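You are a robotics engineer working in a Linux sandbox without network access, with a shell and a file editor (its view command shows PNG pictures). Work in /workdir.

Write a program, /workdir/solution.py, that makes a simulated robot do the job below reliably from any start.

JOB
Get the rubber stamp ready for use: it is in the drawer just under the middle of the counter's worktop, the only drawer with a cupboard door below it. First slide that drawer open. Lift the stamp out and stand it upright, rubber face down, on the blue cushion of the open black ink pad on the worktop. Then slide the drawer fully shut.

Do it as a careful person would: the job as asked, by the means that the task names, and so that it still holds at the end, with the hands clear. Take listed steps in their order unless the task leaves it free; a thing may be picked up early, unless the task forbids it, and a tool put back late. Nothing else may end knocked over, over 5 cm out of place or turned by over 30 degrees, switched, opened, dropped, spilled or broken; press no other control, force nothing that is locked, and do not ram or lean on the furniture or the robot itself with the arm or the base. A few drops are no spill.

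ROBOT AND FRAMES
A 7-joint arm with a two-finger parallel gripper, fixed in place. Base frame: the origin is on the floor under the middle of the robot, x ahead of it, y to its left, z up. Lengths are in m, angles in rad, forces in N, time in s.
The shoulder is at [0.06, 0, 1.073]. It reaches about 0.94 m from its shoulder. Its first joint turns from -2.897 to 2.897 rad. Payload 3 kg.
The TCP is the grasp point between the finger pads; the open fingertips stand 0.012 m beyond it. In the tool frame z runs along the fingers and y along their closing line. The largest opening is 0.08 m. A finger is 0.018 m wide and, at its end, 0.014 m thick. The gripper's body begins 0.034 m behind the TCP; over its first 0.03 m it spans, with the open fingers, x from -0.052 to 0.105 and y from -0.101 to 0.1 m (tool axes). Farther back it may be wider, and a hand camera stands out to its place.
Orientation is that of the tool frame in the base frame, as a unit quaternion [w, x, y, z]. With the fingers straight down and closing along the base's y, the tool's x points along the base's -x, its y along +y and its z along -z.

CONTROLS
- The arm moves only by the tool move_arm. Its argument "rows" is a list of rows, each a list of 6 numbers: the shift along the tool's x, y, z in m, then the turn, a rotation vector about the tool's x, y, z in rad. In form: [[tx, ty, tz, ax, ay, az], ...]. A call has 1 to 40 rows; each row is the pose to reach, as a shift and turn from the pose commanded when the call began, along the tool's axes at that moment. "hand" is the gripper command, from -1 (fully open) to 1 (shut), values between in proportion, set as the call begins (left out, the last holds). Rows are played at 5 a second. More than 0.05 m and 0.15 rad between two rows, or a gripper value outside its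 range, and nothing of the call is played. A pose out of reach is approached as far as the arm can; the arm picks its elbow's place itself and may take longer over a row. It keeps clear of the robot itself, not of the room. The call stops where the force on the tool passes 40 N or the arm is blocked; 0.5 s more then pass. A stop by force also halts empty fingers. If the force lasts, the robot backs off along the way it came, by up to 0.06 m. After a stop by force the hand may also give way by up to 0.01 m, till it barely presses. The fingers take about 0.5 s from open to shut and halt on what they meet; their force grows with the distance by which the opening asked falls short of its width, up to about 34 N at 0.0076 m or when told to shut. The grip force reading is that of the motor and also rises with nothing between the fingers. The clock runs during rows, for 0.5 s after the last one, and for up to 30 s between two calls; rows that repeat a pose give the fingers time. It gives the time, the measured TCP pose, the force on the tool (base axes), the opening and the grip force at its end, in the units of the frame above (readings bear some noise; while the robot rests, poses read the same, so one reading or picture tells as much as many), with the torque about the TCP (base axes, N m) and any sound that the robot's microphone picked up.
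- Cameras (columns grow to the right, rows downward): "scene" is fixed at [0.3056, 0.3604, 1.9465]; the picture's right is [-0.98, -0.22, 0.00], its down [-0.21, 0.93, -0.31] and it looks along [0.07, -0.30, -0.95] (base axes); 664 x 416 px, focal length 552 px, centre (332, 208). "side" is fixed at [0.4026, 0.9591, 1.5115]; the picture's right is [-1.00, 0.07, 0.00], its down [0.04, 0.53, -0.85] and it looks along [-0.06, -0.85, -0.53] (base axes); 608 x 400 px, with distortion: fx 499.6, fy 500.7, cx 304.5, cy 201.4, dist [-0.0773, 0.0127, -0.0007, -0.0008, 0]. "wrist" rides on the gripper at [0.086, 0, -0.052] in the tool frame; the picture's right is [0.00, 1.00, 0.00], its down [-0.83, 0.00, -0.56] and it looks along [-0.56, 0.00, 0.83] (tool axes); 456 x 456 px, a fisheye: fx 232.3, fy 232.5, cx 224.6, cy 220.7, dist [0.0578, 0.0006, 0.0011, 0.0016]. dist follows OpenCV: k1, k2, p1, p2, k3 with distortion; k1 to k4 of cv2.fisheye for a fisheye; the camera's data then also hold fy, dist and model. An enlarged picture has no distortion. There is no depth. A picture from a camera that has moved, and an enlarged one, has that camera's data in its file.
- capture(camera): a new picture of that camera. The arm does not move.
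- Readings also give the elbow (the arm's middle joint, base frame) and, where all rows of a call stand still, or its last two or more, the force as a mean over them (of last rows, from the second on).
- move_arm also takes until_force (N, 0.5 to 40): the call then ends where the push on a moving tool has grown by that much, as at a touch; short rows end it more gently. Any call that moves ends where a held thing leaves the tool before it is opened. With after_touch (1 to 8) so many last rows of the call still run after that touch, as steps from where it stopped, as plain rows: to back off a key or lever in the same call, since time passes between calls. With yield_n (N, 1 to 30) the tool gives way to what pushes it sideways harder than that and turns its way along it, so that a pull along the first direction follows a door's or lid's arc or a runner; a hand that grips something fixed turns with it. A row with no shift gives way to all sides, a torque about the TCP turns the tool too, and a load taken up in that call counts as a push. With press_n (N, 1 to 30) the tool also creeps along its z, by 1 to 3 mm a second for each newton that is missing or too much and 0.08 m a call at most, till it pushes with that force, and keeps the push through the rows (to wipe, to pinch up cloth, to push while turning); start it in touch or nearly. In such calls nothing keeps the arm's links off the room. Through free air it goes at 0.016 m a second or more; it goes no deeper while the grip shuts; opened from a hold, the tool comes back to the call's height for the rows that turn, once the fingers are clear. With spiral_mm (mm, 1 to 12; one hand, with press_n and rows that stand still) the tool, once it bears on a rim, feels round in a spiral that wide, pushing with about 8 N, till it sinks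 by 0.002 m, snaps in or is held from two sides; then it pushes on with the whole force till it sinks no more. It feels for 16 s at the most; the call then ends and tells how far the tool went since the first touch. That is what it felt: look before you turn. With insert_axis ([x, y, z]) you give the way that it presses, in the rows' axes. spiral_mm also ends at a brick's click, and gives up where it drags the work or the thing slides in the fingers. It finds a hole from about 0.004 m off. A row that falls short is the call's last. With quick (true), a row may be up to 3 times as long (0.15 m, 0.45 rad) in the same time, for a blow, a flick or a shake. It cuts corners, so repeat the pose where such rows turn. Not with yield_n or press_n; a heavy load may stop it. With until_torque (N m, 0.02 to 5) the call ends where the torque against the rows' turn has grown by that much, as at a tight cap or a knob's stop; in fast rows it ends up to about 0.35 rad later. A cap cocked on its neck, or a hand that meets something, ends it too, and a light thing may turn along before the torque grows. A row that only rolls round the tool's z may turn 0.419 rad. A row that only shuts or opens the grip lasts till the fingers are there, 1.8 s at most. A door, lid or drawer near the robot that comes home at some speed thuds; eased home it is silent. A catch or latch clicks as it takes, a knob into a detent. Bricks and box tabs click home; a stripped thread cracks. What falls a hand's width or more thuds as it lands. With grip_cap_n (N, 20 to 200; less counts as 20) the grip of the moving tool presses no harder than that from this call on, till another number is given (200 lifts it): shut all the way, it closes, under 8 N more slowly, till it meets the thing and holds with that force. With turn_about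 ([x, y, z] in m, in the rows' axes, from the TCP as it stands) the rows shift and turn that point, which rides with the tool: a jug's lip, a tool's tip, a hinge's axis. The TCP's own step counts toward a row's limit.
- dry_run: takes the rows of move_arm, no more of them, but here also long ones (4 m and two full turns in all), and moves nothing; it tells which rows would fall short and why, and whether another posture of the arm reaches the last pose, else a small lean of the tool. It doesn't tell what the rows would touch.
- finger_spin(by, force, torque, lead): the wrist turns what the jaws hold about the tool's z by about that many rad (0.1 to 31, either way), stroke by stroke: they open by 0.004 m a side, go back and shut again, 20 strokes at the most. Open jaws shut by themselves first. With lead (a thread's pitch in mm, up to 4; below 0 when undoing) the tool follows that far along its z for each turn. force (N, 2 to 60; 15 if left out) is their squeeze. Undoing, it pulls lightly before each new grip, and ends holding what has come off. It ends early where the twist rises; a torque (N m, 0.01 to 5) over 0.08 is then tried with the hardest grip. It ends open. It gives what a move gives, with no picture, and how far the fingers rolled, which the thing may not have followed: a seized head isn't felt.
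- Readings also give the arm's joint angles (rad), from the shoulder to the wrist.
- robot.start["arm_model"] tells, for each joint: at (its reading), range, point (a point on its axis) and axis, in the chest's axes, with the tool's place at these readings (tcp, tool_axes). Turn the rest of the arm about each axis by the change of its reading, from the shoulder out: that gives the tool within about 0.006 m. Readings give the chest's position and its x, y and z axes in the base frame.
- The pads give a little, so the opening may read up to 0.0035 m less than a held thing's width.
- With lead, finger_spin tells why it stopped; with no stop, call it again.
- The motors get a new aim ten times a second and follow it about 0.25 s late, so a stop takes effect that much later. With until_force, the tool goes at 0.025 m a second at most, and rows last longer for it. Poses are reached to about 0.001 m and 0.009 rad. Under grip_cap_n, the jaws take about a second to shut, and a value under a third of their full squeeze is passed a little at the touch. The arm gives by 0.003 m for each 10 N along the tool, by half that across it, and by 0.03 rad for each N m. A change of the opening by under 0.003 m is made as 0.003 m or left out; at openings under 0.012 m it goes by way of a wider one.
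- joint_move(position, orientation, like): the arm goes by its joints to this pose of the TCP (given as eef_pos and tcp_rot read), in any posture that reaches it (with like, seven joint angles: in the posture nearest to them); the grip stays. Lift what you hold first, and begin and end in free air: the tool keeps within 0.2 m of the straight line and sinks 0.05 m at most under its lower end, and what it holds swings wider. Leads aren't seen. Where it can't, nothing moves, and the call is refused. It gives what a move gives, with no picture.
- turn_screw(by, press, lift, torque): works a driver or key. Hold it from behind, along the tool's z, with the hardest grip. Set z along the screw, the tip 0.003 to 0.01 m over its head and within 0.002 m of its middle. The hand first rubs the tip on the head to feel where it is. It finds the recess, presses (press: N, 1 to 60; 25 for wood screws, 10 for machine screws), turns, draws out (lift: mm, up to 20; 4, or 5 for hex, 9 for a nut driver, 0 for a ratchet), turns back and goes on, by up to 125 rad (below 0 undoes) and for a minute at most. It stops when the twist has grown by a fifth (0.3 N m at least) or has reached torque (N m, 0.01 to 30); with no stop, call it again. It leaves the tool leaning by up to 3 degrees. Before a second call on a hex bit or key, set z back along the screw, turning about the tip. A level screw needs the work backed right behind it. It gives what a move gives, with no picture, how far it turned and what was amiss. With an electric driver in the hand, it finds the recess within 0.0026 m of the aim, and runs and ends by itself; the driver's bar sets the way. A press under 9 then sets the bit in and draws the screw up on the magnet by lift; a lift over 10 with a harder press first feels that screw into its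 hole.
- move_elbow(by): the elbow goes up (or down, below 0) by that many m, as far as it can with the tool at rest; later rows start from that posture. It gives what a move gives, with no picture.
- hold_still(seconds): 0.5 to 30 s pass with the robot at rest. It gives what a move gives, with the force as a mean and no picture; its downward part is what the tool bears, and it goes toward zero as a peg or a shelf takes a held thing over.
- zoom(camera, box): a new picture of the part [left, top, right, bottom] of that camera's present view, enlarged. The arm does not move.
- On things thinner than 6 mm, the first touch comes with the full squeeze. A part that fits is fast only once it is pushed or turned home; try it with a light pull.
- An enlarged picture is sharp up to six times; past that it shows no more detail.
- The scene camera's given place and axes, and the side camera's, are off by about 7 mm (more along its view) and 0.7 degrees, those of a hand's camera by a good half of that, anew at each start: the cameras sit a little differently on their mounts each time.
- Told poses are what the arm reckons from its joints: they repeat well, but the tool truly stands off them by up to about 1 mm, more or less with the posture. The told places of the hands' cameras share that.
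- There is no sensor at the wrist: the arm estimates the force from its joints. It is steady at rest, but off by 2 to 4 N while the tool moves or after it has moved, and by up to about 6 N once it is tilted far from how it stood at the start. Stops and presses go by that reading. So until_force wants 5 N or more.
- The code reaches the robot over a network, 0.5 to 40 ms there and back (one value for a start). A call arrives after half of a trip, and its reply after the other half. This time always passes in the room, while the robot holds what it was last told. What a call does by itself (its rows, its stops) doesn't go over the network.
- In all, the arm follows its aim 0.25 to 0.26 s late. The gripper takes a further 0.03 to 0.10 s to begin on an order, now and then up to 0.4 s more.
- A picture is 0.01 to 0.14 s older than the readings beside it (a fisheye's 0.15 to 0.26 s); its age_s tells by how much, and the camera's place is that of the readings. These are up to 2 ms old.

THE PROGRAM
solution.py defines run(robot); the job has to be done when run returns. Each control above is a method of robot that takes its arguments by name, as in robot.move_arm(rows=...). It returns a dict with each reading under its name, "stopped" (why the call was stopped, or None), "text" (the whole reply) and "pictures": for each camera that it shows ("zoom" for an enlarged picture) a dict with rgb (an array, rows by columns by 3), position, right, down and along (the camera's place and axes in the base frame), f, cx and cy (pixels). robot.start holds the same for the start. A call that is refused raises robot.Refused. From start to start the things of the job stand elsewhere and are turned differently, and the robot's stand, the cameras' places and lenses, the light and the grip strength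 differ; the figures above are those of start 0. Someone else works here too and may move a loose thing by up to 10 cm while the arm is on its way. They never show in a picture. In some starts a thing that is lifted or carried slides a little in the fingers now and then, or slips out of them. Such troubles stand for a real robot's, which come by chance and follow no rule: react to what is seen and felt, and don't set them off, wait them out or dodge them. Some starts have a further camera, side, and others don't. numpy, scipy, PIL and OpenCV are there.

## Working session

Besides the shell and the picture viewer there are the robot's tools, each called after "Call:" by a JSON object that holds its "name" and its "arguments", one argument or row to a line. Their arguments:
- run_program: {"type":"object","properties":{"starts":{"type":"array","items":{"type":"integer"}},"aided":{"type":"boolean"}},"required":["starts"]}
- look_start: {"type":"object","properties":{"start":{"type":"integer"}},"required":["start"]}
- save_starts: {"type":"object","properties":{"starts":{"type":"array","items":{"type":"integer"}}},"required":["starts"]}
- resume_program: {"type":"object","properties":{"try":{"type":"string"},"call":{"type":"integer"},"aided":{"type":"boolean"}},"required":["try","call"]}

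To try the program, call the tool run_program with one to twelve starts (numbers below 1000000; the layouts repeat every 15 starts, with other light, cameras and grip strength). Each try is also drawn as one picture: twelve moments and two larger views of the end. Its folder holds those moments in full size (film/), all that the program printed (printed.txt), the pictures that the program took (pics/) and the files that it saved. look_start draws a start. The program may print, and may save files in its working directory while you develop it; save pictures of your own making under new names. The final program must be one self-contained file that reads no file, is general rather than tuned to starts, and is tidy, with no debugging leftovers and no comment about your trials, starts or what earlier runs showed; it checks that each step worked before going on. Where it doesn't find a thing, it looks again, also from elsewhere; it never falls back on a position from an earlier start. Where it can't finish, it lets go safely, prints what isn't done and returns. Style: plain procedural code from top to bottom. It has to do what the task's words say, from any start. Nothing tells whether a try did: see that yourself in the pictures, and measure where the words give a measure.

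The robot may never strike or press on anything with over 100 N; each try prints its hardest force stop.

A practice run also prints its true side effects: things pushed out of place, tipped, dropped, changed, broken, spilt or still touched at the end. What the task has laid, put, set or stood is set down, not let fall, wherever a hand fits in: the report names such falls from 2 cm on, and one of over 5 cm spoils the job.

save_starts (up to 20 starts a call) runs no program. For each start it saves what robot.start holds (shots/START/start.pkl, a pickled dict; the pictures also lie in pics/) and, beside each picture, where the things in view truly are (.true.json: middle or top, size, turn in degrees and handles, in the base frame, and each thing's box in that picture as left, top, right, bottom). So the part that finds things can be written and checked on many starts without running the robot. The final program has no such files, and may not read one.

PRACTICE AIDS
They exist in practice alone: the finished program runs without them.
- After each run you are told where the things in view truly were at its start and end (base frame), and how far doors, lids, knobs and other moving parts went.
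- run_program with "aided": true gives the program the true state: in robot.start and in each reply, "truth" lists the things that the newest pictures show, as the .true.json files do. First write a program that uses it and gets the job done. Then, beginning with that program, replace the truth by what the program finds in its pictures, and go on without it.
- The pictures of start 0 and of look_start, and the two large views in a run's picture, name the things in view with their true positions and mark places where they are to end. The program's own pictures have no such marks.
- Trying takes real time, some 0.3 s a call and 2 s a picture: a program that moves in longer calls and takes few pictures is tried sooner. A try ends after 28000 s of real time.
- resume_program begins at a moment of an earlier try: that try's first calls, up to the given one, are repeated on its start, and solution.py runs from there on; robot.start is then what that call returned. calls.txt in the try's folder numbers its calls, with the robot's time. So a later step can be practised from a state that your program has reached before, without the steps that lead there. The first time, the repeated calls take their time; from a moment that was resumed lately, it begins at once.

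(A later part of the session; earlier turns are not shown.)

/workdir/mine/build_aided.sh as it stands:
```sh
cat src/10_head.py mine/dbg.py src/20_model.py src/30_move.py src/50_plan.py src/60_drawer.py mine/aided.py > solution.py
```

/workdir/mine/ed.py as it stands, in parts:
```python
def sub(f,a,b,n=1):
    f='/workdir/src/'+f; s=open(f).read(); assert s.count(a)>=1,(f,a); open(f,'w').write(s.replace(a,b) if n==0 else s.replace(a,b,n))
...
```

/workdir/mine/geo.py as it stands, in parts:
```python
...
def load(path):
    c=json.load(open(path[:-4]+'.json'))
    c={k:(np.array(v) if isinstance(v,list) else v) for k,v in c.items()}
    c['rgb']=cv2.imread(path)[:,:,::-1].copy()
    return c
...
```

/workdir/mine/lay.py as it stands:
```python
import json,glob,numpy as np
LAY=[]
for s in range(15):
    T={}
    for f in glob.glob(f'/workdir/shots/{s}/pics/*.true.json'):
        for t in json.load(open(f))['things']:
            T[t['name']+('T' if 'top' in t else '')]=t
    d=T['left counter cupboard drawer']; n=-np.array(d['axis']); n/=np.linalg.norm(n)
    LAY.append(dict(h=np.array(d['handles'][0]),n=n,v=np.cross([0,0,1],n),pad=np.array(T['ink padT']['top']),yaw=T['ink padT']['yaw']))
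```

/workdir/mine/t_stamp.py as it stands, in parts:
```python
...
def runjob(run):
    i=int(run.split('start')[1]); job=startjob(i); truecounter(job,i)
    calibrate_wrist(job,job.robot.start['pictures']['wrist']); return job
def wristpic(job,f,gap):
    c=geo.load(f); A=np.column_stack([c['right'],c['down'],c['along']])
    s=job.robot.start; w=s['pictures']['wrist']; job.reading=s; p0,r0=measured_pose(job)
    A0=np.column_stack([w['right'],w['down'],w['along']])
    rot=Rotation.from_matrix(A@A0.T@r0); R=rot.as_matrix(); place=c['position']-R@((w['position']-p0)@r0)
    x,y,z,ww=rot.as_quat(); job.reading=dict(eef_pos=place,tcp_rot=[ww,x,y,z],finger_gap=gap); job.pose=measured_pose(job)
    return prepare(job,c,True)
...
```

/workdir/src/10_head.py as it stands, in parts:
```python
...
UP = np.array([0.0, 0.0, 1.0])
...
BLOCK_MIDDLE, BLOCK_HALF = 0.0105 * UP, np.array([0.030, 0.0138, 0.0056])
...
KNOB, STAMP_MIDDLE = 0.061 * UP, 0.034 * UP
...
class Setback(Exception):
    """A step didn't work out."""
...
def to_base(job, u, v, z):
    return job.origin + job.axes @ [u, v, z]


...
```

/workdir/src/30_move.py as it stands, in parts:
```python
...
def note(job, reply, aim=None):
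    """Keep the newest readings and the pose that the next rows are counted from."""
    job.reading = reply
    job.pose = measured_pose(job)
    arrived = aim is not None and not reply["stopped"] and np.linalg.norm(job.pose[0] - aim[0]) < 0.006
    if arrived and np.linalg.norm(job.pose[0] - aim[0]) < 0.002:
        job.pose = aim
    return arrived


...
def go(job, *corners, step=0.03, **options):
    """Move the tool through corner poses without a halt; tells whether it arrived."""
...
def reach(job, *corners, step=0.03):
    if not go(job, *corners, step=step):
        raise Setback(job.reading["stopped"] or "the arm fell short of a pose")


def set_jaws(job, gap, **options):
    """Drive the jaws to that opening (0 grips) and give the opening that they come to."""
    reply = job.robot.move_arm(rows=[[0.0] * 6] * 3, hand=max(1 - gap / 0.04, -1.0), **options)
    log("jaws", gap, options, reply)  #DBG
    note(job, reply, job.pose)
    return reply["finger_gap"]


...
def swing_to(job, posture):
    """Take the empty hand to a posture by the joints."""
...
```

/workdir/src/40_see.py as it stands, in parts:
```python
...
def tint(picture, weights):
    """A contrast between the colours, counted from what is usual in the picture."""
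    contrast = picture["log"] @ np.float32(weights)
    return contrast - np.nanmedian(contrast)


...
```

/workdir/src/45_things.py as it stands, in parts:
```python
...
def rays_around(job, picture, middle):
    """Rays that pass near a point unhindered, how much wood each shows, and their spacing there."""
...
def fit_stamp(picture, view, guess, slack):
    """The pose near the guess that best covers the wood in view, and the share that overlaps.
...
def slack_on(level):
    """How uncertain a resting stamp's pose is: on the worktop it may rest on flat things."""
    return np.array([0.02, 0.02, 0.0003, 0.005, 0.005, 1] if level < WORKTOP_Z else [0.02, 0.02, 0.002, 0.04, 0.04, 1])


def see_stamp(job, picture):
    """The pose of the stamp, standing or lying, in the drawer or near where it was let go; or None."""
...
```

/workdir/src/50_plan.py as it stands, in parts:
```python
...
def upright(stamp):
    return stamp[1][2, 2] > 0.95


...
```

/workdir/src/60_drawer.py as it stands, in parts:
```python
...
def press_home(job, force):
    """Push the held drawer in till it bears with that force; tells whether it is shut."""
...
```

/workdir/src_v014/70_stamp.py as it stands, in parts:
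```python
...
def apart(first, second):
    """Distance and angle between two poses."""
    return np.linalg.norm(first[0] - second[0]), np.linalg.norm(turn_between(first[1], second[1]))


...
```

```bash
cd /workdir; cat src/50_plan.py src/60_drawer.py
```

```text
# ---------------------------------------------------------------- planning the stamp's moves

def upright(stamp):
    return stamp[1][2, 2] > 0.95


def way_down(job, place, rot):
    """Corner poses for the empty hand from a clear height down to a pose, keeping off the worktop's edge."""
    near = place - 0.04 * rot[:, 2]
    u, v, z = to_counter(job, near)
    if place[2] < WORKTOP_Z:
        u = min(u, -0.09)
    return [(to_base(job, u, v, max(z, CLEAR_Z)), rot), (near, rot), (place, rot)]


def way_across(job, start, end, care, inset):
    """Corner poses of a carry that stays over the drawer, or by an inset inside the worktop's edge.

    With care, from 0 to 1, it keeps to the drawer's middle, and low where it doesn't leave the drawer."""
    ends = to_counter(job, np.array([start[0], end[0]]))
    in_drawer = ends[:, 0] < 0.03 * (ends[:, 2] < WORKTOP_Z)
    height = CARRY_Z - 0.15 * care * in_drawer.all()
    halves = []
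    for (u, v, z), inside, other_v in zip(ends, in_drawer, ends[::-1, 1]):
        if inside:
            u, v = min(u + care * (MIDDLE_U - u), -0.09), v * (1 - care)
        half = [(u, v, z), (u, v, max(z, height))]
        if inside and not in_drawer.all():
            side = np.clip(other_v, -DRAWER_HALF_WIDTH, DRAWER_HALF_WIDTH)
            half += [(0.02, side * (0.6 - 0.4 * care), height), (inset, side, height)]
        elif not inside and abs(other_v - v) > 0.1:
            half += [(max(u, inset), v, height)]
        halves.append(half)
    places = job.origin + np.array(halves[0] + halves[1][::-1]) @ job.axes.T
    lengths = np.r_[0, 0, np.cumsum(np.linalg.norm(np.diff(places[1:-1], axis=0), axis=1) + 1e-6)]
    parts = np.r_[lengths / lengths[-1], 1]
    return [*zip(places, turn(np.outer(parts, turn_between(start[1], end[1]))) @ start[1]), end]


def grip_pose(stamp, grasp):
    return stamp[0] + stamp[1] @ grasp.place, stamp[1] @ grasp.rot


def grasp_between(stamp, tool, width, cost=0.0):
    """A grasp is the tool's pose in the stamp's frame, with the width between the fingers."""
    return SimpleNamespace(place=(tool[0] - stamp[0]) @ stamp[1], rot=stamp[1].T @ tool[1], width=width, cost=cost)


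def grasps_on(job, stamp):
    """Grasps on the knob and, if the stamp lies, on its neck and its block."""
    place, rot = stamp
    knob = place + rot @ KNOB
    if upright(stamp):
        holds = [(knob, job.axes @ turn(yaw * UP)[:, 1], 0.03, 0) for yaw in np.radians(range(0, 180, 15))]
        tilts = 0, 20, 35, 45, 52, -20, -35, -50, -65
    else:
        across = unit(np.cross(rot[:, 2], UP))
        ends = [place + rot @ (BLOCK_MIDDLE + [x, 0, 0]) + 0.004 * UP for x in (-0.022, 0.022)]
        holds = [(knob, across, 0.03, 0), (place + rot @ STAMP_MIDDLE + 0.001 * UP, across, 0.015, 0.3)]
        holds += [(knob, turn(yaw * UP) @ across, 0.03, 0.4) for yaw in (-0.4, 0.4)]
        holds += [(end, rot[:, 2], 0.017, 0.2) for end in ends if end[2] > knob[2]]
        tilts = 0, 15, 25, 33, -20, -38, -45, -52
    for (point, closing, width, cost), side, tilt in product(holds, (1, -1), tilts):
        down = unit(closing * closing[2] - UP)
        tool = np.column_stack([np.cross(side * closing, down), side * closing, down]) @ turn([0, -np.radians(tilt), 0])
        yield grasp_between(stamp, (point + 0.002 * (UP - tool[:, 2]), tool), width, cost)


def awkwardness(tool):
    """A hand that points down, or leans with its camera low, sees best what it holds."""
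    return 0.3 * np.arccos(-tool[2, 2].clip(-1, 1)) + 0.1 * (tool[2, 0] > 0.1)


def plan_move(job, stamp, targets):
    """The best way to take the stamp to one of the target poses with a single grasp, or None."""
    grasps = list(grasps_on(job, stamp))
    descents = [way_down(job, *grip_pose(stamp, grasp)) for grasp in grasps]
    descents = [[top, *fill_in([top, near], 4), pick] for top, near, pick in descents]
    options = []
    for i, target in product(np.flatnonzero(rate_ways(job, descents, job.opening)[1]), targets):
        near, put = descents[i][-2], grip_pose(target, grasps[i])
        if put[1][2, 2] < -0.2 and abs(put[1][2, 1]) < 0.4:
            across = fill_in([near, *way_across(job, near, shifted(put, 0.022 * UP), 0, 0.06)], 18)
            cost = grasps[i].cost + awkwardness(put[1]) + 0.05 * apart(near, put)[1]
            options.append((grasps[i], target, cost, [*descents[i], near, *across, put]))
    if not options:
        return None
    grasps, ends, costs, ways = zip(*options)
    postures, merits = rate_ways(job, ways, job.opening)
    best = np.argmax(np.where(merits > 0, merits - costs, -9))
    if merits[best] == 0:
        return None
    return SimpleNamespace(grasp=grasps[best], target=ends[best], posture=postures[best],
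                           worth=merits[best] - costs[best])


def cushion_targets(cushion):
    place, yaw = cushion
    return [(place, turn((yaw + half) * UP)) for half in (0, np.pi)]


def drawer_targets(job, rot, step):
    """The stamp at rest in the open part of the drawer, turned from rot by steps of so many degrees."""
    middle = to_base(job, MIDDLE_U, 0, 0)
    return [resting(turn(yaw * UP) @ rot, middle, DRAWER_FLOOR_Z) for yaw in np.radians(range(0, 360, step))]


def next_move(job, stamp, cushion):
    """Straight to the cushion where that is easy; else to a better stand in the drawer first."""
    direct = plan_move(job, stamp, cushion_targets(cushion))
    at_rest = upright(stamp) and np.linalg.norm(stamp[0] - to_base(job, MIDDLE_U, 0, DRAWER_FLOOR_Z)) < 0.05
    if direct and (direct.worth > 0.4 or at_rest or stamp[0][2] > WORKTOP_Z - 0.01):
        return direct
    if at_rest:
        raise Setback("the cushion is out of reach")
    stands = drawer_targets(job, np.eye(3), 60 if upright(stamp) else 15)
    move = plan_move(job, stamp, stands) or direct
    if not upright(stamp) and (move is None or move.worth < -0.1):
        easy = [pose for pose in drawer_targets(job, stamp[1], 45)
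                if (later := plan_move(job, pose, stands)) and later.worth > (move.worth + 0.1 if move else -9)]
        move = plan_move(job, stamp, easy) or move
    if move is None:
        raise Setback("the stamp is out of reach")
    return move


# ---------------------------------------------------------------- the drawer

def handle_pose(job, opening, yaw):
    """Level hand with one finger over the bar and one under it; a yawed hand grips off centre."""
    off = -0.05 * yaw if abs(yaw) > 0.4 else 0.0
    rot = job.axes @ turn(yaw * UP) @ turn([np.copysign(np.pi / 2, yaw), 0, 0]) @ pointing(0, np.pi / 2)
    return to_base(job, 0.125 * abs(off) - opening, off, HANDLE_Z), rot


def way_off_handle(job, opening, yaw):
    """Corner poses that draw the open fingers off the bar and lift the hand over the drawer's front."""
    place, rot = handle_pose(job, opening, yaw)
    back = place - rot[:, 2] * (0.1 if opening < 0.1 else 0.03 + 0.025 * abs(yaw))
    return [(back, rot), (back + 0.19 * UP, rot)]


def widest_opening(job):
    """How far the drawer comes out before it nears its end stop or the robot's stand."""
    rim = np.array([(x, y, 0) for x in np.linspace(*STAND[:, 0], 40) for y in np.linspace(*STAND[:, 1], 40)])
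    u, v, _ = to_counter(job, rim).T
    return min(DRAWER_TRAVEL, FRONT_U - 0.008 - u[np.abs(v) < 0.26].max(initial=-9))


def plan_pull(job):
    """The hand's yaw under the worktop and further out, the opening, and the posture to begin in."""
    side = np.copysign(1, to_counter(job, job.shoulder)[1])
    pairs = [(side * a, side * b) for a, b in product((0.01, 0.17, 0.35), (0.01, 0.17, 0.35, 0.6, 0.85, 1.05))]
    for opening in widest_opening(job) - np.arange(0, 0.2, 0.015):
        ways = []
        for first, second in pairs:
            holds = (0, first), (REGRIP_AT, first), (REGRIP_AT, second), (opening, second)
            corners = [way_off_handle(job, 0, first)[0], *(handle_pose(job, *hold) for hold in holds),
                       *way_off_handle(job, opening, second)]
            legs = zip(corners, corners[1:], [2, 3, 4, 6, 1, 4])
            ways.append(corners[:1] + [pose for *leg, count in legs for pose in fill_in(leg, count)])
        openings = np.interp(range(21), [2, 5, 9, 15], [0, REGRIP_AT, REGRIP_AT, opening])
        postures, merits = rate_ways(job, ways, openings)
        costs = [0.25 * (first != second) + 0.1 * abs(second) for first, second in pairs]
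        best = np.argmax(np.where(merits > 0.15, merits - costs, -9))
        log("pull", opening, np.round(merits, 2), pairs[best], postures[best])  #DBG
        if merits[best] > 0.15:
            return pairs[best], opening, postures[best]
    raise Setback("the drawer's handle is out of reach")


def take_handle(job, yaw):
    """Slide the open fingers over the bar and shut them; if they miss it, feel for it further in."""
    for _ in range(5):
        set_jaws(job, 0.045)
        if not go(job, handle_pose(job, job.opening, yaw), step=0.01, until_force=12):
            raise Setback("the hand met something at the handle")
        if 0.007 < set_jaws(job, 0, yield_n=6) < 0.016:
            return
        if job.opening < -0.01:
            break
        job.opening -= 0.015
    raise Setback("the fingers missed the handle")


def slide_drawer(job, opening):
    """Slide the held drawer, easing it into and out of motion so that nothing in it topples."""
    start, first = job.pose[0], job.opening
    count = min(int(abs(opening - first) / 0.013) + 6, 40)
    parts = (1 - np.cos(np.pi * np.arange(1, count + 1) / count)) / 2
    places = start + np.outer(parts * (first - opening), job.axes[:, 0])
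    reply = job.robot.move_arm(rows=as_rows(job, places, np.array([job.pose[1]] * count)), yield_n=8)
    log("slide", opening, reply)  #DBG
    note(job, reply)
    job.opening = first - (job.pose[0] - start) @ job.axes[:, 0]


def bring_drawer_to(job, opening, yaw):
    """Take the handle and slide the drawer, with a new grip if the handle gets away."""
    for _ in range(3):
        take_handle(job, yaw)
        slide_drawer(job, opening)
        if job.reading["finger_gap"] > 0.007 and abs(job.opening - opening) < 0.02:
            return
    raise Setback("the drawer doesn't follow the hand")


def leave_handle(job, yaw):
    set_jaws(job, 0.045)
    for pose in way_off_handle(job, job.opening, yaw):
        reach(job, pose)


def open_drawer(job):
    job.yaws, opening, posture = plan_pull(job)
    first, second = job.yaws
    swing_to(job, posture)
    if second != first:
        bring_drawer_to(job, REGRIP_AT, first)
    bring_drawer_to(job, opening, second)
    leave_handle(job, second)
    job.handle_posture = np.array(job.reading["joint angles"])


def press_home(job, force):
    """Push the held drawer in till it bears with that force; tells whether it is shut."""
    start = job.pose[0]
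    go(job, shifted(job.pose, (max(job.opening, 0) + 0.015) * job.axes[:, 0]), step=0.0015, until_force=force)
    job.opening -= (job.pose[0] - start) @ job.axes[:, 0]
    log("shut", job.opening)  #DBG
    return "click" in job.reading["text"] or job.opening < 0.001


def shut_drawer(job):
    first, second = job.yaws
    set_jaws(job, 0.045)
    swing_to(job, job.handle_posture)
    reach(job, *way_off_handle(job, job.opening, second)[::-1])
    if second != first:
        bring_drawer_to(job, REGRIP_AT, second)
    bring_drawer_to(job, 0.015, first)
    if not (press_home(job, 12) or press_home(job, 28) or job.opening < 0.004):
        raise Setback("the drawer doesn't go fully home")
    leave_handle(job, first)
```

```bash
cd /workdir; cat src/70_stamp.py src/90_run.py mine/dbg.py mine/ed.py mine/sum.sh mine/lg.sh mine/build.sh
```

```text
# ---------------------------------------------------------------- moving the stamp

def search(job, see, spots):
    """Look for a thing with the cameras as they are, then from over one spot of the counter after another."""
    for spot in [None, *spots]:
        if spot is not None:
            u, v = spot
            stances = product((0, 0.1, 0.2), (0, 0.7, -0.7, 1.5, -1.5))
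            if not view_from(job, [(to_base(job, u - back, v, 1.1), job.axes @ pointing(yaw, 0.1 + back))
                                   for back, yaw in stances]):
                continue
        found = see()
        if found:
            return found
    return None


def spot_cushion(job):
    """The cushion as the wrist camera sees it, or failing that, one of the fixed cameras."""
    for camera in ["wrist", *(name for name in job.robot.start["pictures"] if name != "wrist")]:
        cushion = see_cushion(job, look(job, camera))
        if cushion:
            return cushion
    return None


def find_stamp(job):
    spots = [(-0.2, 0), (-0.28, 0), (-0.12, 0.1), (-0.12, -0.1)]
    if job.stamp_near is not None:
        spots.insert(0, to_counter(job, job.stamp_near)[:2])
    stamp = search(job, lambda: see_stamp(job, look(job)), spots)
    if stamp is None:
        raise Setback("the stamp is nowhere to be seen")
    return stamp


def find_cushion(job):
    cushion = search(job, lambda: spot_cushion(job), [(0.15, -0.3), (0.15, 0), (0.15, -0.55), (0.15, 0.3)])
    if cushion is None:
        raise Setback("the ink pad is nowhere to be seen")
    return cushion


def like(stamp, other):
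    """The stamp's pose or its twin, half a turn about its stem, whichever is nearer to the other."""
    twins = [(stamp[0], stamp[1] @ turn(half * UP)) for half in (0, np.pi)]
    return min(twins, key=lambda twin: apart(twin, other)[1])


def pick_up(job, stamp, move):
    """Grasp the stamp as planned, looking twice on the way down, and lift it a little."""
    grasp, planned = move.grasp, stamp
    set_jaws(job, grasp.width + (0.03 if upright(stamp) else 0.02))
    swing_to(job, move.posture)
    stamp = like(see_stamp(job, look(job)) or planned, planned)
    for stage in "near", "around":
        shift, twist = apart(stamp, planned)
        if shift > 0.03 or twist > 0.4:
            raise Setback("the stamp has moved")
        place, rot = grip_pose(stamp, grasp)
        top, near, pick = way_down(job, place, grip_pose(planned, grasp)[1] if upright(stamp) else rot)
        if stage == "near":
            reach(job, top, near)
            stamp = see_again(job, look(job), stamp, slack_on(place[2]))
            if stamp is None:
                raise Setback("the stamp isn't under the hand")
    reach(job, near)
    if not go(job, pick, step=0.005, until_force=8):
        raise Setback("the hand met something on its way to the stamp")
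    if abs(set_jaws(job, 0) - grasp.width) > 0.006:
        raise Setback("the fingers missed the stamp")
    job.grasp = grasp_between(stamp, job.pose, grasp.width)
    truth_log(job, "gripped")  #DBG
    reach(job, near, step=0.015)


def holding(job):
    return job.grasp is not None and job.reading["finger_gap"] > job.grasp.width / 2


def check_grasp(job, picture):
    """See how the stamp sits in the fingers now."""
    rot = job.pose[1] @ job.grasp.rot.T
    slack = np.array([0.003, 0.003, 0.003, 0.08, 0.08, 0.15])
    stamp = see_again(job, picture, (job.pose[0] - rot @ job.grasp.place, rot), slack)
    if stamp:
        job.grasp = grasp_between(stamp, job.pose, job.grasp.width)


def carry(job, targets):
    """Carry the held stamp to just over the target that the arm reaches best, and give that target."""
    options, ways = [], []
    for target, care, inset in product(targets, (1, 0.5, 0), (0.16, 0.11, 0.06)):
        put = grip_pose(target, job.grasp)
        corners = way_across(job, job.pose, shifted(put, 0.022 * UP), care, inset)
        options.append((target, corners, 0.3 * care + 2 * inset - 0.03 * apart(job.pose, put)[1]))
        ways.append(stack([*fill_in([job.pose, *corners], 30), put]))
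    merits = follow(job, np.tile(job.reading["joint angles"], (len(ways), 1)), *stack(ways), job.opening)
    best = np.argmax(np.where(merits > 0, merits.clip(0, 0.5) + [worth for _, _, worth in options], -9))
    log("carry", best % 9, merits[best - best % 9:][:9])  #DBG
    if merits[best] == 0:
        raise Setback("there is no way to the place for the stamp")
    target, corners, _ = options[best]
    reach(job, *corners, step=0.02)
    return target


def hover_over_cushion(job, target):
    """Bring the held stamp over the cushion, wherever that is by now, and give its pose there."""
    for _ in range(4):
        target = carry(job, [target, (target[0], turn(np.pi * UP) @ target[1])])
        picture = look(job)
        check_grasp(job, picture)
        cushion = see_cushion(job, picture)
        if cushion is None:
            reach(job, shifted(job.pose, 0.08 * UP))
        seen = cushion or spot_cushion(job)
        if seen is None:
            break
        target = like(cushion_targets(seen)[0], target)
        shift, twist = apart(grip_pose(target, job.grasp), job.pose)
        if cushion and shift < 0.04 and twist < 0.35:
            return target
    raise Setback("the cushion isn't under the stamp")


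def set_down(job, target):
    """Lower the held stamp till it bears on its support, let it go and draw back."""
    put = grip_pose(target, job.grasp)
    reach(job, shifted(put, 0.012 * UP), step=0.005)
    go(job, shifted(put, -0.008 * UP), step=0.001, until_force=6)
    if not holding(job):
        raise Setback("the stamp slipped out")
    log("setdown", job.pose[0] - put[0])  #DBG
    truth_log(job, "down")  #DBG
    let_go(job)


def let_go(job):
    """Open the fingers and take the hand up clear of the things."""
    set_jaws(job, job.grasp.width + 0.02 if job.grasp else job.reading["finger_gap"] + 0.01)
    if job.grasp:
        job.stamp_near, job.grasp = job.pose[0], None
    if job.pose[0][2] < CLEAR_Z:
        for pose in way_down(job, *job.pose)[1::-1]:
            go(job, pose, step=0.02)


def free_hand(job):
    """After a setback: set down what is still held, in the drawer if that can be done, and let go."""
    if holding(job):
        try:
            return set_down(job, carry(job, drawer_targets(job, job.pose[1] @ job.grasp.rot.T, 45)))
        except Setback as setback:
            print(f"Letting go here: {setback}")
    if holding(job):
        go(job, shifted(job.pose, (DRAWER_FLOOR_Z + 0.018 - job.pose[0][2]) * UP), step=0.003, until_force=6)
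    let_go(job)


def stands_on(stamp, cushion):
    """Whether the stamp is upright with the whole of its rubber face on the cushion."""
    corners = [stamp[0] + stamp[1] @ [x, y, 0] for x, y in np.array(list(product((-1, 1), repeat=2))) * RUBBER_HALF]
    over = np.abs((corners - cushion[0]) @ turn(cushion[1] * UP))
    log("stands", over.max(0), stamp[1][2, 2])  #DBG
    return upright(stamp) and (over < [*(CUSHION_SIZE / 2 - 0.006), 0.016]).all()


def stamp_to_cushion(job):
    """Move the stamp, grasp by grasp, till it is seen to stand on the cushion."""
    for _ in range(10):
        stamp = find_stamp(job)
        job.stamp_near = stamp[0]
        cushion = find_cushion(job)
        truth_log(job, "round", stamp, cushion)  #DBG
        if stands_on(stamp, cushion):
            return
        move = next_move(job, stamp, cushion)
        log("MOVE", to_counter(job, move.target[0]), move.target[1][2, 2], move.worth, move.grasp.width, move.posture)  #DBG
        try:
            pick_up(job, stamp, move)
            if move.target[0][2] > WORKTOP_Z:
                target = hover_over_cushion(job, move.target)
            else:
                target = carry(job, [move.target])
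                check_grasp(job, look(job))
            set_down(job, target)
        except (Setback, job.robot.Refused) as setback:
            print(f"Trying again: {setback}")
            free_hand(job)
    raise Setback("the stamp keeps going astray")


# ---------------------------------------------------------------- the job

def run(robot):
    job = SimpleNamespace(robot=robot, opening=0.0, camera_shift=np.zeros(3), grasp=None, stamp_near=None)
    job.shoulder = np.array(robot.start["chest position"]) + robot.start["arm_model"]["point"][0]
    note(job, robot.start)
    calibrate_wrist(job, robot.start["pictures"]["wrist"])
    steps = [("find the drawer", find_drawer), ("open the drawer", open_drawer),
             ("stand the stamp on the cushion", stamp_to_cushion), ("shut the drawer", shut_drawer)]
    for i, (_, step) in enumerate(steps):
        try:
            step(job)
            truth_log(job, _)  #DBG
        except (Setback, robot.Refused) as setback:
            print(f"Stopped: {setback}. Not done: {', '.join(name for name, _ in steps[i:])}.")
            free_hand(job)
            return
    print("The stamp stands on the cushion and the drawer is shut.")
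np.set_printoptions(precision=3, suppress=True, linewidth=250)
def log(*a):
    out = []
    for x in a:
        if isinstance(x, dict) and "eef_pos" in x:
            extra = [l for l in x["text"].split("\n") if l.split(":")[0] not in ("time_s", "eef_pos", "tcp_rot", "contact_force", "moment", "finger_gap", "grasp_force", "joint angles", "elbow", "chest position", "chest axes", "mean force") and not l.startswith("joints allow")]
            out.append(f'-> t={x["time_s"]} {x["eef_pos"]} F={x["contact_force"]} gap={x["finger_gap"]} q={x["joint angles"]} {x["stopped"] or ""} {extra or ""}')
        elif isinstance(x, float): out.append("%.4f" % x)
        else: out.append(str(x))
    open("log.txt", "a").write(" ".join(out) + "\n")



def truth_log(job, tag, stamp=None, cushion=None):
    st = job.robot.start
    if "truth" not in st: return
    if tag == "find the drawer":
        d = [t for t in st["truth"] if "drawer" in t["name"] and "axis" in t][0]
        log("TRUE counter", 1000 * to_counter(job, np.array(d["handles"][0]))[:2], np.degrees(heading(-np.array(d["axis"]) @ job.axes)))
    if tag in ("round", "gripped", "down"):
        for t in job.robot.capture(camera="wrist")["truth"]:
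            if "stamp" in t["name"]:
                log("TRUE", tag, t["centre"], t["handles"], t["yaw"], t["tilt"], t["size"], "knob in tool", 1000 * (t["handles"][0] - job.pose[0]) @ job.pose[1])
            if "pad" in t["name"] and "top" in t:
                log("TRUE pad", t["top"], t["yaw"], cushion)

def sub(f,a,b,n=1):
    f='/workdir/src/'+f; s=open(f).read(); assert s.count(a)>=1,(f,a); open(f,'w').write(s.replace(a,b) if n==0 else s.replace(a,b,n))
def between(f,a,b,new):
    f='/workdir/src/'+f; s=open(f).read(); i=s.index(a); j=s.index(b,i+1) if b else len(s); open(f,'w').write(s[:i]+new+s[j:])
for r in runs/$1_start*; do echo "== $r: $(tr '\n' '|' < $r/printed.txt | cut -c1-400)"; grep -E '^(TRUE counter|pull|MOVE|again|setdown|stands|shut|carry)|stopped in row .*(left|passed|blocked)|thud' $r/log.txt | sed -E 's/np.float64//g; s/(0\.[0-9]{3})[0-9]+/\1/g; s/^pull ([0-9.]+) \[[^]]*\] (\(.*\)) \[.*/pull \1 \2/; s/^(MOVE \[[^]]*\] [^[]*)\[.*/\1/; s/q=\[[^]]*\]//; s/  +/ /g' | cut -c1-150 | tr '\n' ';'; echo; echo "   minswing $(grep ^swing $r/log.txt | cut -d' ' -f2 | sort -n | head -1)"; done
# usage: lg.sh run [from-pattern]
grep -vE '^(jm|  fit|swing|handle|counter|TRUE pad|calib|pull|cushion)' runs/$1/log.txt | sed -E "s/ q=\[[^]]*\]//; s/ \['stopped in row.*//; s/; the commanded pose.*//; s/ \[0.062, 0.032, 0.078\]//; s/ \{\}//; s/  +/ /g" | cut -c1-${2:-170}
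cat src/10_head.py mine/dbg.py src/[2-9]*.py > solution.py
```

```bash
cd /workdir; for r in runs/017_start*; do echo == $r; awk '/^slide 0.0150/{f=1} f' $r/log.txt | sed -E "s/ q=\[[^]]*\]//; s/  +/ /g" | cut -c1-330 | head -8; done; grep -h -o -i "[^'\"]*click[^'\"]*" runs/01*/log.txt | sort | uniq -c
```

```text
== runs/017_start24
slide 0.0150 -> t=161.7 [0.3664, 0.5732, 0.7957] F=[-6.6, -1.1, -0.5] gap=0.0112 
go [0.387 0.594 0.796] {'until_force': 12} -> t=165.1 [0.3758, 0.583, 0.7957] F=[-5.0, -2.3, -0.4] gap=0.0112 stopped in row 15: the force on the tool changed by as much as was asked; the commanded pose now lies on the row's line, as far along as the tool got ['heard: click', "stopped in row 15: the force on the tool changed by 
shut 0.0005
jaws 0.0450 {} -> t=166.4 [0.3768, 0.5824, 0.7965] F=[-2.2, -3.7, -1.2] gap=0.0452 
go [0.291 0.526 0.796] {} -> t=167.8 [0.2922, 0.5248, 0.7958] F=[-2.4, -3.0, -0.8] gap=0.0452 
go [0.291 0.526 0.986] {} -> t=169.8 [0.2912, 0.5243, 0.9856] F=[-2.8, -3.8, -1.1] gap=0.0452 
== runs/017_start26
slide 0.0150 -> t=147.9 [0.4628, 0.4527, 0.7946] F=[-3.7, 0.9, -3.2] gap=0.0112 
go [0.493 0.453 0.795] {'until_force': 12} -> t=151.8 [0.4792, 0.4527, 0.7946] F=[-1.3, -0.3, -2.1] gap=0.0112 stopped in row 17: the force on the tool changed by as much as was asked; the commanded pose now lies on the row's line, as far along as the tool got ['heard: click', "stopped in row 17: the force on the tool changed by
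shut -0.0008
jaws 0.0450 {} -> t=153.2 [0.4793, 0.4517, 0.7956] F=[0.3, -0.8, -2.9] gap=0.0452 
go [0.379 0.452 0.796] {} -> t=154.5 [0.3796, 0.4514, 0.7967] F=[0.7, -1.3, -3.0] gap=0.0452 
go [0.379 0.452 0.986] {} -> t=156.4 [0.38, 0.4516, 0.987] F=[0.7, -1.6, -2.2] gap=0.0452 
== runs/017_start29
slide 0.0150 -> t=175.7 [0.4609, 0.5534, 0.7957] F=[-2.6, 6.5, 0.5] gap=0.0112 
go [0.494 0.553 0.796] {'until_force': 12} -> t=179.7 [0.4792, 0.5533, 0.7958] F=[0.6, 1.0, -0.4] gap=0.0112 stopped in row 17: the force on the tool changed by as much as was asked; the commanded pose now lies on the row's line, as far along as the tool got ['heard: click', "stopped in row 17: the force on the tool changed by a
shut -0.0003
jaws 0.0450 {} -> t=181.0 [0.4792, 0.5533, 0.7958] F=[1.3, 2.3, -0.5] gap=0.0454 
go [0.379 0.552 0.796] {} -> t=182.3 [0.3798, 0.5513, 0.7958] F=[1.5, 2.1, 0.1] gap=0.0454 
go [0.379 0.552 0.986] {} -> t=184.3 [0.3793, 0.5506, 0.9857] F=[3.4, 1.5, 0.4] gap=0.0454 
== runs/017_start3
slide 0.0150 -> t=152.9 [0.5605, 0.4512, 0.7958] F=[-2.6, 7.9, 3.5] gap=0.0112 
go [0.594 0.451 0.796] {'until_force': 12} -> t=154.8 [0.5758, 0.4511, 0.7962] F=[8.2, 14.0, 1.5] gap=0.0112 stopped in row 7: the force on the tool changed by as much as was asked; the commanded pose now lies on the row's line, as far along as the tool got ["stopped in row 7: the force on the tool changed by as much as was aske
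shut 0.0028
go [0.594 0.451 0.796] {'until_force': 28} -> t=157.8 [0.5778, 0.451, 0.796] F=[-25.8, 3.0, 8.4] gap=0.0112 ['heard: click']
shut 0.0008
jaws 0.0450 {} -> t=160.0 [0.5778, 0.451, 0.796] F=[-2.6, 6.0, 3.0] gap=0.0452 
go [0.478 0.45 0.796] {} -> t=161.5 [0.4893, 0.4481, 0.7957] F=[-0.6, 5.4, 2.0] gap=0.0452 
jaws 0.0552 {} -> t=162.6 [0.4893, 0.4481, 0.7956] F=[-0.5, 5.4, 2.2] gap=0.0553 
== runs/017_start30
slide 0.0150 -> t=116.3 [0.6124, 0.2944, 0.796] F=[-1.1, -0.4, 1.6] gap=0.0112 
go [0.644 0.294 0.796] {'until_force': 12} -> t=119.9 [0.6292, 0.2943, 0.7959] F=[-1.0, -1.4, 1.5] gap=0.0112 stopped in row 16: the force on the tool changed by as much as was asked; the commanded pose now lies on the row's line, as far along as the tool got ['heard: click', "stopped in row 16: the force on the tool changed by 
shut -0.0001
jaws 0.0450 {} -> t=121.2 [0.6291, 0.2944, 0.7971] F=[0.2, -1.2, 2.5] gap=0.0452 
go [0.535 0.327 0.796] {} -> t=122.6 [0.5358, 0.3258, 0.7972] F=[1.1, 1.1, 1.2] gap=0.0452 
go [0.535 0.327 0.986] {} -> t=124.5 [0.5343, 0.3262, 0.9861] F=[1.5, -0.6, 3.0] gap=0.0452 
== runs/017_start31
slide 0.0150 -> t=395.2 [0.7144, 0.0667, 0.7951] F=[-1.9, 2.9, 2.9] gap=0.0111 
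go [0.738 0.043 0.795] {'until_force': 12} -> t=399.4 [0.7283, 0.0532, 0.795] F=[-2.6, -2.1, 3.3] gap=0.0111 stopped in row 18: the force on the tool changed by as much as was asked; the commanded pose now lies on the row's line, as far along as the tool got ['heard: click', "stopped in row 18: the force on the tool changed by a
shut -0.0005
jaws 0.0450 {} -> t=400.7 [0.7283, 0.0532, 0.795] F=[-1.8, -2.2, 3.4] gap=0.0451 
go [0.657 0.123 0.796] {} -> t=402.0 [0.6569, 0.1222, 0.7958] F=[-1.1, -3.0, 4.1] gap=0.0451 
go [0.657 0.123 0.986] {} -> t=403.9 [0.6566, 0.1223, 0.9856] F=[-2.4, -2.7, 2.6] gap=0.0451 
== runs/017_start32
slide 0.0150 -> t=111.7 [0.4608, 0.556, 0.7956] F=[-6.5, 3.8, 3.8] gap=0.0113 
go [0.493 0.556 0.796] {'until_force': 12} -> t=115.6 [0.477, 0.5559, 0.7957] F=[-5.3, 1.9, 2.4] gap=0.0113 stopped in row 17: the force on the tool changed by as much as was asked; the commanded pose now lies on the row's line, as far along as the tool got ['heard: click', "stopped in row 17: the force on the tool changed by as
shut 0.0009
jaws 0.0450 {} -> t=116.9 [0.4776, 0.5546, 0.7956] F=[-4.6, 0.2, 2.8] gap=0.0454 
go [0.377 0.555 0.796] {} -> t=118.2 [0.3773, 0.5538, 0.7958] F=[-4.1, 0.8, 3.0] gap=0.0454 
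go [0.377 0.555 0.986] {} -> t=120.1 [0.3769, 0.5535, 0.9861] F=[-4.4, 0.7, 2.3] gap=0.0454 
== runs/017_start6
slide 0.0150 -> t=197.3 [0.6145, 0.2981, 0.7959] F=[-3.5, 5.0, -1.3] gap=0.0112 
go [0.646 0.298 0.796] {'until_force': 12} -> t=200.8 [0.6305, 0.2981, 0.7959] F=[-2.9, 2.1, -0.9] gap=0.0112 stopped in row 15: the force on the tool changed by as much as was asked; the commanded pose now lies on the row's line, as far along as the tool got ['heard: click', "stopped in row 15: the force on the tool changed by 
shut 0.0001
jaws 0.0450 {} -> t=202.1 [0.6306, 0.2955, 0.796] F=[-0.8, 0.9, -1.0] gap=0.0453 
go [0.537 0.331 0.796] {} -> t=203.5 [0.5364, 0.3312, 0.7964] F=[1.3, 0.6, -1.0] gap=0.0453 
go [0.537 0.331 0.986] {} -> t=205.4 [0.5368, 0.33, 0.9857] F=[0.6, 0.4, -0.6] gap=0.0453 
     23 heard: click
```

```bash
cd /workdir; cat mine/t_fit.py mine/t_stamp.py mine/t_cover.py mine/common.py; ls runs/017_start31 runs/017_start31/pics | head -60
```

```text
exec(open('mine/t_stamp.py').read().split("if __name__")[0])
import os
def crop(job,p,pose,S=200):
    c,r=project(p,(pose[0]+pose[1]@STAMP_MIDDLE)[None]); d=np.linalg.norm(pose[0]-p['position']); R=max(int(0.055*p['f']/d),8)
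    w=np.nan_to_num(wood(p),nan=0.3); s=silhouette(p,p['rays'].reshape(-1,3),pose,0.0003).reshape(w.shape)
    f=lambda im: cv2.resize(cv2.getRectSubPix(im,(2*R,2*R),(float(c[0]),float(r[0]))),(S,S),interpolation=cv2.INTER_CUBIC)
    return np.hstack([f(p['rgb'][:,:,::-1].copy()),f(np.uint8(255*np.dstack([s,w,w])))])
if __name__=='__main__':
  ims=[]
  for run in sys.argv[1:]:
    job=runjob(run); job.opening=0.46; job.stamp_near=to_base(job,0.1,-0.25,0.9)
    for f in sorted(glob.glob(run+'/pics/*wrist.png'))[4:]:
        p=wristpic(job,f,0.05); got=[]; log=lambda *a: got.append(a)
        if p['position'][2]<0.95 and len(ims)%3: continue
        pose=see_stamp(job,p)
        if pose is not None and not upright(pose) and got[-1][-1] not in [i[0] for i in ims] and all(abs(got[-1][-1]-i[0])>0.004 for i in ims[-1:]):
            im=crop(job,p,pose); cv2.putText(im,'%s %.2f'%(os.path.basename(f)[:3],got[-1][-1]),(2,14),0,0.5,(0,255,255),1); ims.append((got[-1][-1],im))
  sheet('/tmp/o.png',[i[1] for i in ims][:24],4,400,200)
exec(open('mine/common.py').read())
import re,ast
def runjob(run):
    i=int(run.split('start')[1]); job=startjob(i); truecounter(job,i)
    calibrate_wrist(job,job.robot.start['pictures']['wrist']); return job
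def wristpic(job,f,gap):
    c=geo.load(f); A=np.column_stack([c['right'],c['down'],c['along']])
    s=job.robot.start; w=s['pictures']['wrist']; job.reading=s; p0,r0=measured_pose(job)
    A0=np.column_stack([w['right'],w['down'],w['along']])
    rot=Rotation.from_matrix(A@A0.T@r0); R=rot.as_matrix(); place=c['position']-R@((w['position']-p0)@r0)
    x,y,z,ww=rot.as_quat(); job.reading=dict(eef_pos=place,tcp_rot=[ww,x,y,z],finger_gap=gap); job.pose=measured_pose(job)
    return prepare(job,c,True)
if __name__=='__main__':
  for run in sys.argv[1:]:
    job=runjob(run); L=[l for l in open(run+'/log.txt') if l.startswith('STAMP')]
    job.opening=float([l for l in open(run+'/log.txt') if l.startswith('slide')][0].split()[1])
    F=sorted(glob.glob(run+'/pics/*wrist.png'))[1:]; pad=LAY[int(run.split('start')[1])%15]
    print(run,job.camera_shift)
    for l,f in zip(L,F):
        tag=l.split()[1]
        if 'None' in l.split()[2]: continue
        T=ast.literal_eval(l[l.index('{'):l.index('}')+1]); held=tag in('gripped','lifted','carried','over','down')
        p=wristpic(job,f,0.03 if held else 0.08); t=time.time()
        true=(np.array([*T['centre'][:2],T['foot_top_z'][0]]),turn(np.radians(T['yaw'])*UP))
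        out=''
        if tag in('gripped','down','lifted'): continue
        if held:
            guess=(true[0]+[.003,-.003,.002],turn([.08,-.08,.15])@true[1])
            pose,o=fit_stamp(p,rays_around(job,p,guess[0]+guess[1]@STAMP_MIDDLE),guess,np.array([.004,.004,.004,.15,.15,.3])); out='iou %.2f'%o
        else:
            got=[]; log=lambda *a: got.append(a)
            pose=see_stamp(job,p,true[0]); out='iou %.2f next %.2f'%(got[-1][-1],([0,0]+sorted(g[-1] for g in got[:-1]))[-2])
        if pose is not None:
            out+=' knob %s foot %s tilt %.1f yaw %.1f'%(np.round(1000*(pose[0]+pose[1]@KNOB-true[0]-KNOB),1),np.round(1000*(pose[0]-true[0])),np.degrees(np.arccos(pose[1][2,2])),(np.degrees(heading(pose[1][:,0]))-T['yaw']+90)%180-90)
        else: out+=' NONE'
        t=time.time()-t
        got=[]; log=lambda *a: got.append(a); c=see_cushion(job,p)
        print('  %-8s'%tag,out,'%.1fs'%t,'| pad %.2f'%got[-1][-1], '' if c is None else '%s %.0f'%(np.round(1000*(c[0]-pad['pad'])[:2]),(np.degrees(c[1])-pad['yaw']+90)%180-90))
exec(open('mine/common.py').read())
from multiprocessing import Pool
def one(a):
    lay,u,v,yaw,level=a
    job=startjob(lay); truecounter(job,lay); job.opening=widest_opening(job)
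    L=LAY[lay]; cushion=(L['pad'],np.radians(L['yaw']))
    rot=job.axes@turn(yaw*UP)@(turn([np.pi/2,0,0]) if yaw<7 else np.eye(3))
    stamp=resting(rot,to_base(job,u,v,0),level); t=time.time()
    try:
        m=next_move(job,stamp,cushion); r='%s w%.0f c%.1f %.2f'%('cushion' if m.target[0][2]>WORKTOP_Z else 'stand' if upright(m.target) else 'lie',1000*m.grasp.width,m.grasp.cost,m.worth)
    except Setback as e: r='FAIL'
    return '%d u%.2f v%.2f yaw%.0f: %s %.0fs'%(lay,u,v,np.degrees(yaw),r,time.time()-t)
if __name__=='__main__':
    rng=np.random.default_rng(int(sys.argv[2])); A=[]
    for k in range(int(sys.argv[3])):
        if sys.argv[1]=='drawer': A.append((rng.integers(15),rng.uniform(-.25,0),rng.uniform(-.16,.16),rng.uniform(0,6.28),DRAWER_FLOOR_Z))
        else: A.append((rng.integers(15),rng.uniform(.04,.28),rng.uniform(-.5,-.1),rng.uniform(0,6.28),WORKTOP_Z))
    A.sort(key=lambda a:a[1])
    with Pool(2) as p:
        for i,r in enumerate(p.imap(one,A)): print('%-52s'%r,end='\n' if i%2 else '| ',flush=True)
import sys,time,pickle,glob,json; sys.path.insert(0,'/workdir/mine')
from lay import LAY
from sheet import sheet
import geo
for f in sorted(glob.glob('/workdir/src/*.py')): exec(open(f).read())
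np.set_printoptions(precision=3,suppress=True,linewidth=200)
def log(*a): pass
def startjob(i):
    st=pickle.load(open(f'/workdir/shots/{i}/start.pkl','rb'))
    job=SimpleNamespace(robot=SimpleNamespace(start=st),camera_shift=np.zeros(3),opening=0.0,grasp=None,stamp_near=None)
    job.shoulder=np.array([.06,0,1.073]); note(job,st); return job
def truecounter(job,i):
    L=LAY[i%15]; job.origin=L['h']*[1,1,0]; job.axes=np.column_stack([L['n'],L['v'],UP])
runs/017_start31:
calls.txt
film
film.png
log.txt
pics
printed.txt
solution.py

runs/017_start31/pics:
000_scene.json
000_scene.png
000_side.json
000_side.png
000_wrist.json
000_wrist.png
004_wrist.json
004_wrist.png
008_wrist.json
008_wrist.png
014_wrist.json
014_wrist.png
030_wrist.json
030_wrist.png
036_wrist.json
036_wrist.png
037_wrist.json
037_wrist.png
038_wrist.json
038_wrist.png
043_wrist.json
043_wrist.png
045_wrist.json
045_wrist.png
050_wrist.json
050_wrist.png
057_wrist.json
057_wrist.png
058_wrist.json
058_wrist.png
059_wrist.json
059_wrist.png
064_wrist.json
064_wrist.png
066_wrist.json
066_wrist.png
071_wrist.json
071_wrist.png
077_wrist.json
077_wrist.png
078_wrist.json
078_wrist.png
079_wrist.json
079_wrist.png
084_wrist.json
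084_wrist.png
086_wrist.json
086_wrist.png
091_wrist.json
091_wrist.png
```

```bash
cd /workdir; cp -r src src_v017; cat > /tmp/e.py <<'EOF'
exec(open('/workdir/mine/ed.py').read())
sub('30_move.py','''    job.reading = reply
''','''    job.reading = reply
    job.clicked = job.clicked or "click" in reply["text"]
''')
sub('30_move.py','''    if not go(job, *corners, step=step):
        raise Setback(job.reading["stopped"] or "the arm fell short of a pose")
''','''    """Move the tool through corner poses, making up a small shortfall at the end."""
    if go(job, *corners, step=step):
        return
    if job.reading["stopped"] or apart(job.pose, corners[-1])[0] > 0.03 or not go(job, corners[-1], step=step):
        raise Setback(job.reading["stopped"] or "the arm fell short of a pose")
''')
sub('60_drawer.py','(max(job.opening, 0) + 0.015)','(max(job.opening, 0) + 0.01)')
sub('60_drawer.py','return "click" in job.reading["text"] or job.opening < 0.001','return job.clicked or job.opening < 0.0005')
sub('60_drawer.py','press_home(job, 28)','press_home(job, 25)')
sub('60_drawer.py','''    first, second = job.yaws
    set_jaws(job, 0.045)
    swing_to(job, job.handle_posture)''','''    first, second = job.yaws
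    job.clicked = False
    set_jaws(job, 0.045)
    swing_to(job, job.handle_posture)''')
sub('70_stamp.py','for _ in range(10):','for _ in range(25):')
sub('90_run.py','''    job = SimpleNamespace(robot=robot, opening=0.0, camera_shift=np.zeros(3), grasp=None, stamp_near=None)
''','''    job = SimpleNamespace(robot=robot, camera_shift=np.zeros(3), opening=0.0, clicked=False,
                          grasp=None, stamp_near=None)
''')
EOF
python3 /tmp/e.py; sed -i 's/grasp=None,stamp_near=None)/grasp=None,stamp_near=None,clicked=False)/' mine/common.py
cat > mine/t_model.py <<'EOF'
exec(open('mine/t_stamp.py').read().split("if __name__")[0])
import os
from multiprocessing import Pool
def gather(run):
    out=[]
    job=runjob(run); job.opening=0.46; job.stamp_near=to_base(job,0.1,-0.25,0.9)
    for f in sorted(glob.glob(run+'/pics/*wrist.png'))[4:]:
        p=wristpic(job,f,0.05)
        pose=see_stamp(job,p)
        if pose is not None: out.append((run,f,pose))
    return out
if __name__=='__main__':
    with Pool(2) as P: D=sum(P.map(gather,sorted(glob.glob('runs/017_start*'))+sorted(glob.glob('runs/015_start*'))),[])
    pickle.dump(D,open('/tmp/D.pkl','wb')); print(len(D),sum(upright(d[2]) for d in D))
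EOF
time python3 mine/t_model.py
```

```text
173 126
real	3m2.928s
user	5m50.796s
sys	0m7.852s
```

```bash
cd /workdir; cat > mine/t_model2.py <<'EOF'
exec(open('mine/t_stamp.py').read().split("if __name__")[0])
from multiprocessing import Pool
D=pickle.load(open('/tmp/D.pkl','rb'))
D=[d for d in D if not upright(d[2])]+[d for d in D if upright(d[2])][::3]
jobs={r:runjob(r) for r in set(d[0] for d in D)}
for j in jobs.values(): j.opening=0.46
P=[wristpic(jobs[r],f,0.05) for r,f,_ in D]
def wood0(picture):
    s = np.clip((tint(picture, [1, -0.7, -0.3]) - 0.1) / 0.12, 0, 1)
    return np.maximum(s, ndimage.binary_erosion(ndimage.binary_fill_holes(s > 0.25)))
def wood1(picture):
    s = np.clip((tint(picture, [1, -0.7, -0.3]) - 0.1) / 0.12, 0, 1)
    return np.maximum(s, ndimage.binary_erosion(ndimage.binary_fill_holes(ndimage.binary_dilation(s > 0.25)),iterations=2))
def wood2(picture):
    s = np.clip((tint(picture, [1, -0.7, -0.3]) - 0.1) / 0.12, 0, 1)
    return np.maximum(s, ndimage.binary_erosion(ndimage.binary_fill_holes(ndimage.binary_dilation(s > 0.25,iterations=2)),iterations=3))
def trial(a):
    global wood,BLOCK_MIDDLE,BLOCK_HALF
    w,lo,hi,hx,hy=a; wood=[wood0,wood1,wood2][w]; BLOCK_MIDDLE=(lo+hi)/2*UP; BLOCK_HALF=np.array([hx,hy,(hi-lo)/2])
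    R=[]
    for (r,f,pose),p in zip(D,P):
        v=rays_around(jobs[r],p,pose[0]+pose[1]@STAMP_MIDDLE)
        q,o=fit_stamp(p,v,pose,slack_on(pose[0][2]+0.001)); R.append((upright(pose),o,1000*np.linalg.norm(q[0]+q[1]@KNOB-pose[0]-pose[1]@KNOB)))
    R=np.array(R); U=R[:,0]>0
    return '%s up mean %.3f min %.2f | lying mean %.3f min %.2f | shift %.1f %.1f'%(a,R[U,1].mean(),R[U,1].min(),R[~U,1].mean(),R[~U,1].min(),R[U,2].mean(),R[~U,2].mean())
if __name__=='__main__':
    A=[(w,.0049,.0161,.030,.0138) for w in range(3)]+[(1,lo,hi,hx,hy) for lo,hi,hx,hy in [(.003,.0161,.03,.0138),(.001,.0161,.03,.0138),(.001,.0161,.03,.015),(.002,.017,.03,.0145),(.002,.018,.0305,.015),(0,.017,.03,.0145)]]
    with Pool(2) as Q:
        for r in Q.imap(trial,A): print(r,flush=True)
EOF
time python3 mine/t_model2.py
```

```text
(0, 0.0049, 0.0161, 0.03, 0.0138) up mean 0.913 min 0.66 | lying mean 0.859 min 0.66 | shift 0.2 0.3
(1, 0.0049, 0.0161, 0.03, 0.0138) up mean 0.913 min 0.66 | lying mean 0.859 min 0.66 | shift 0.2 0.3
(2, 0.0049, 0.0161, 0.03, 0.0138) up mean 0.913 min 0.66 | lying mean 0.861 min 0.66 | shift 0.3 0.3
(1, 0.003, 0.0161, 0.03, 0.0138) up mean 0.912 min 0.67 | lying mean 0.893 min 0.69 | shift 0.5 0.9
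(1, 0.001, 0.0161, 0.03, 0.0138) up mean 0.909 min 0.67 | lying mean 0.914 min 0.72 | shift 0.7 1.9
(1, 0.001, 0.0161, 0.03, 0.015) up mean 0.897 min 0.67 | lying mean 0.908 min 0.72 | shift 1.1 2.0
(1, 0.002, 0.017, 0.03, 0.0145) up mean 0.905 min 0.67 | lying mean 0.906 min 0.71 | shift 0.8 1.3
(1, 0.002, 0.018, 0.0305, 0.015) up mean 0.889 min 0.68 | lying mean 0.891 min 0.71 | shift 1.1 1.3
(1, 0, 0.017, 0.03, 0.0145) up mean 0.901 min 0.68 | lying mean 0.899 min 0.73 | shift 1.0 2.3
real	2m38.695s
user	4m53.047s
sys	0m14.130s
```

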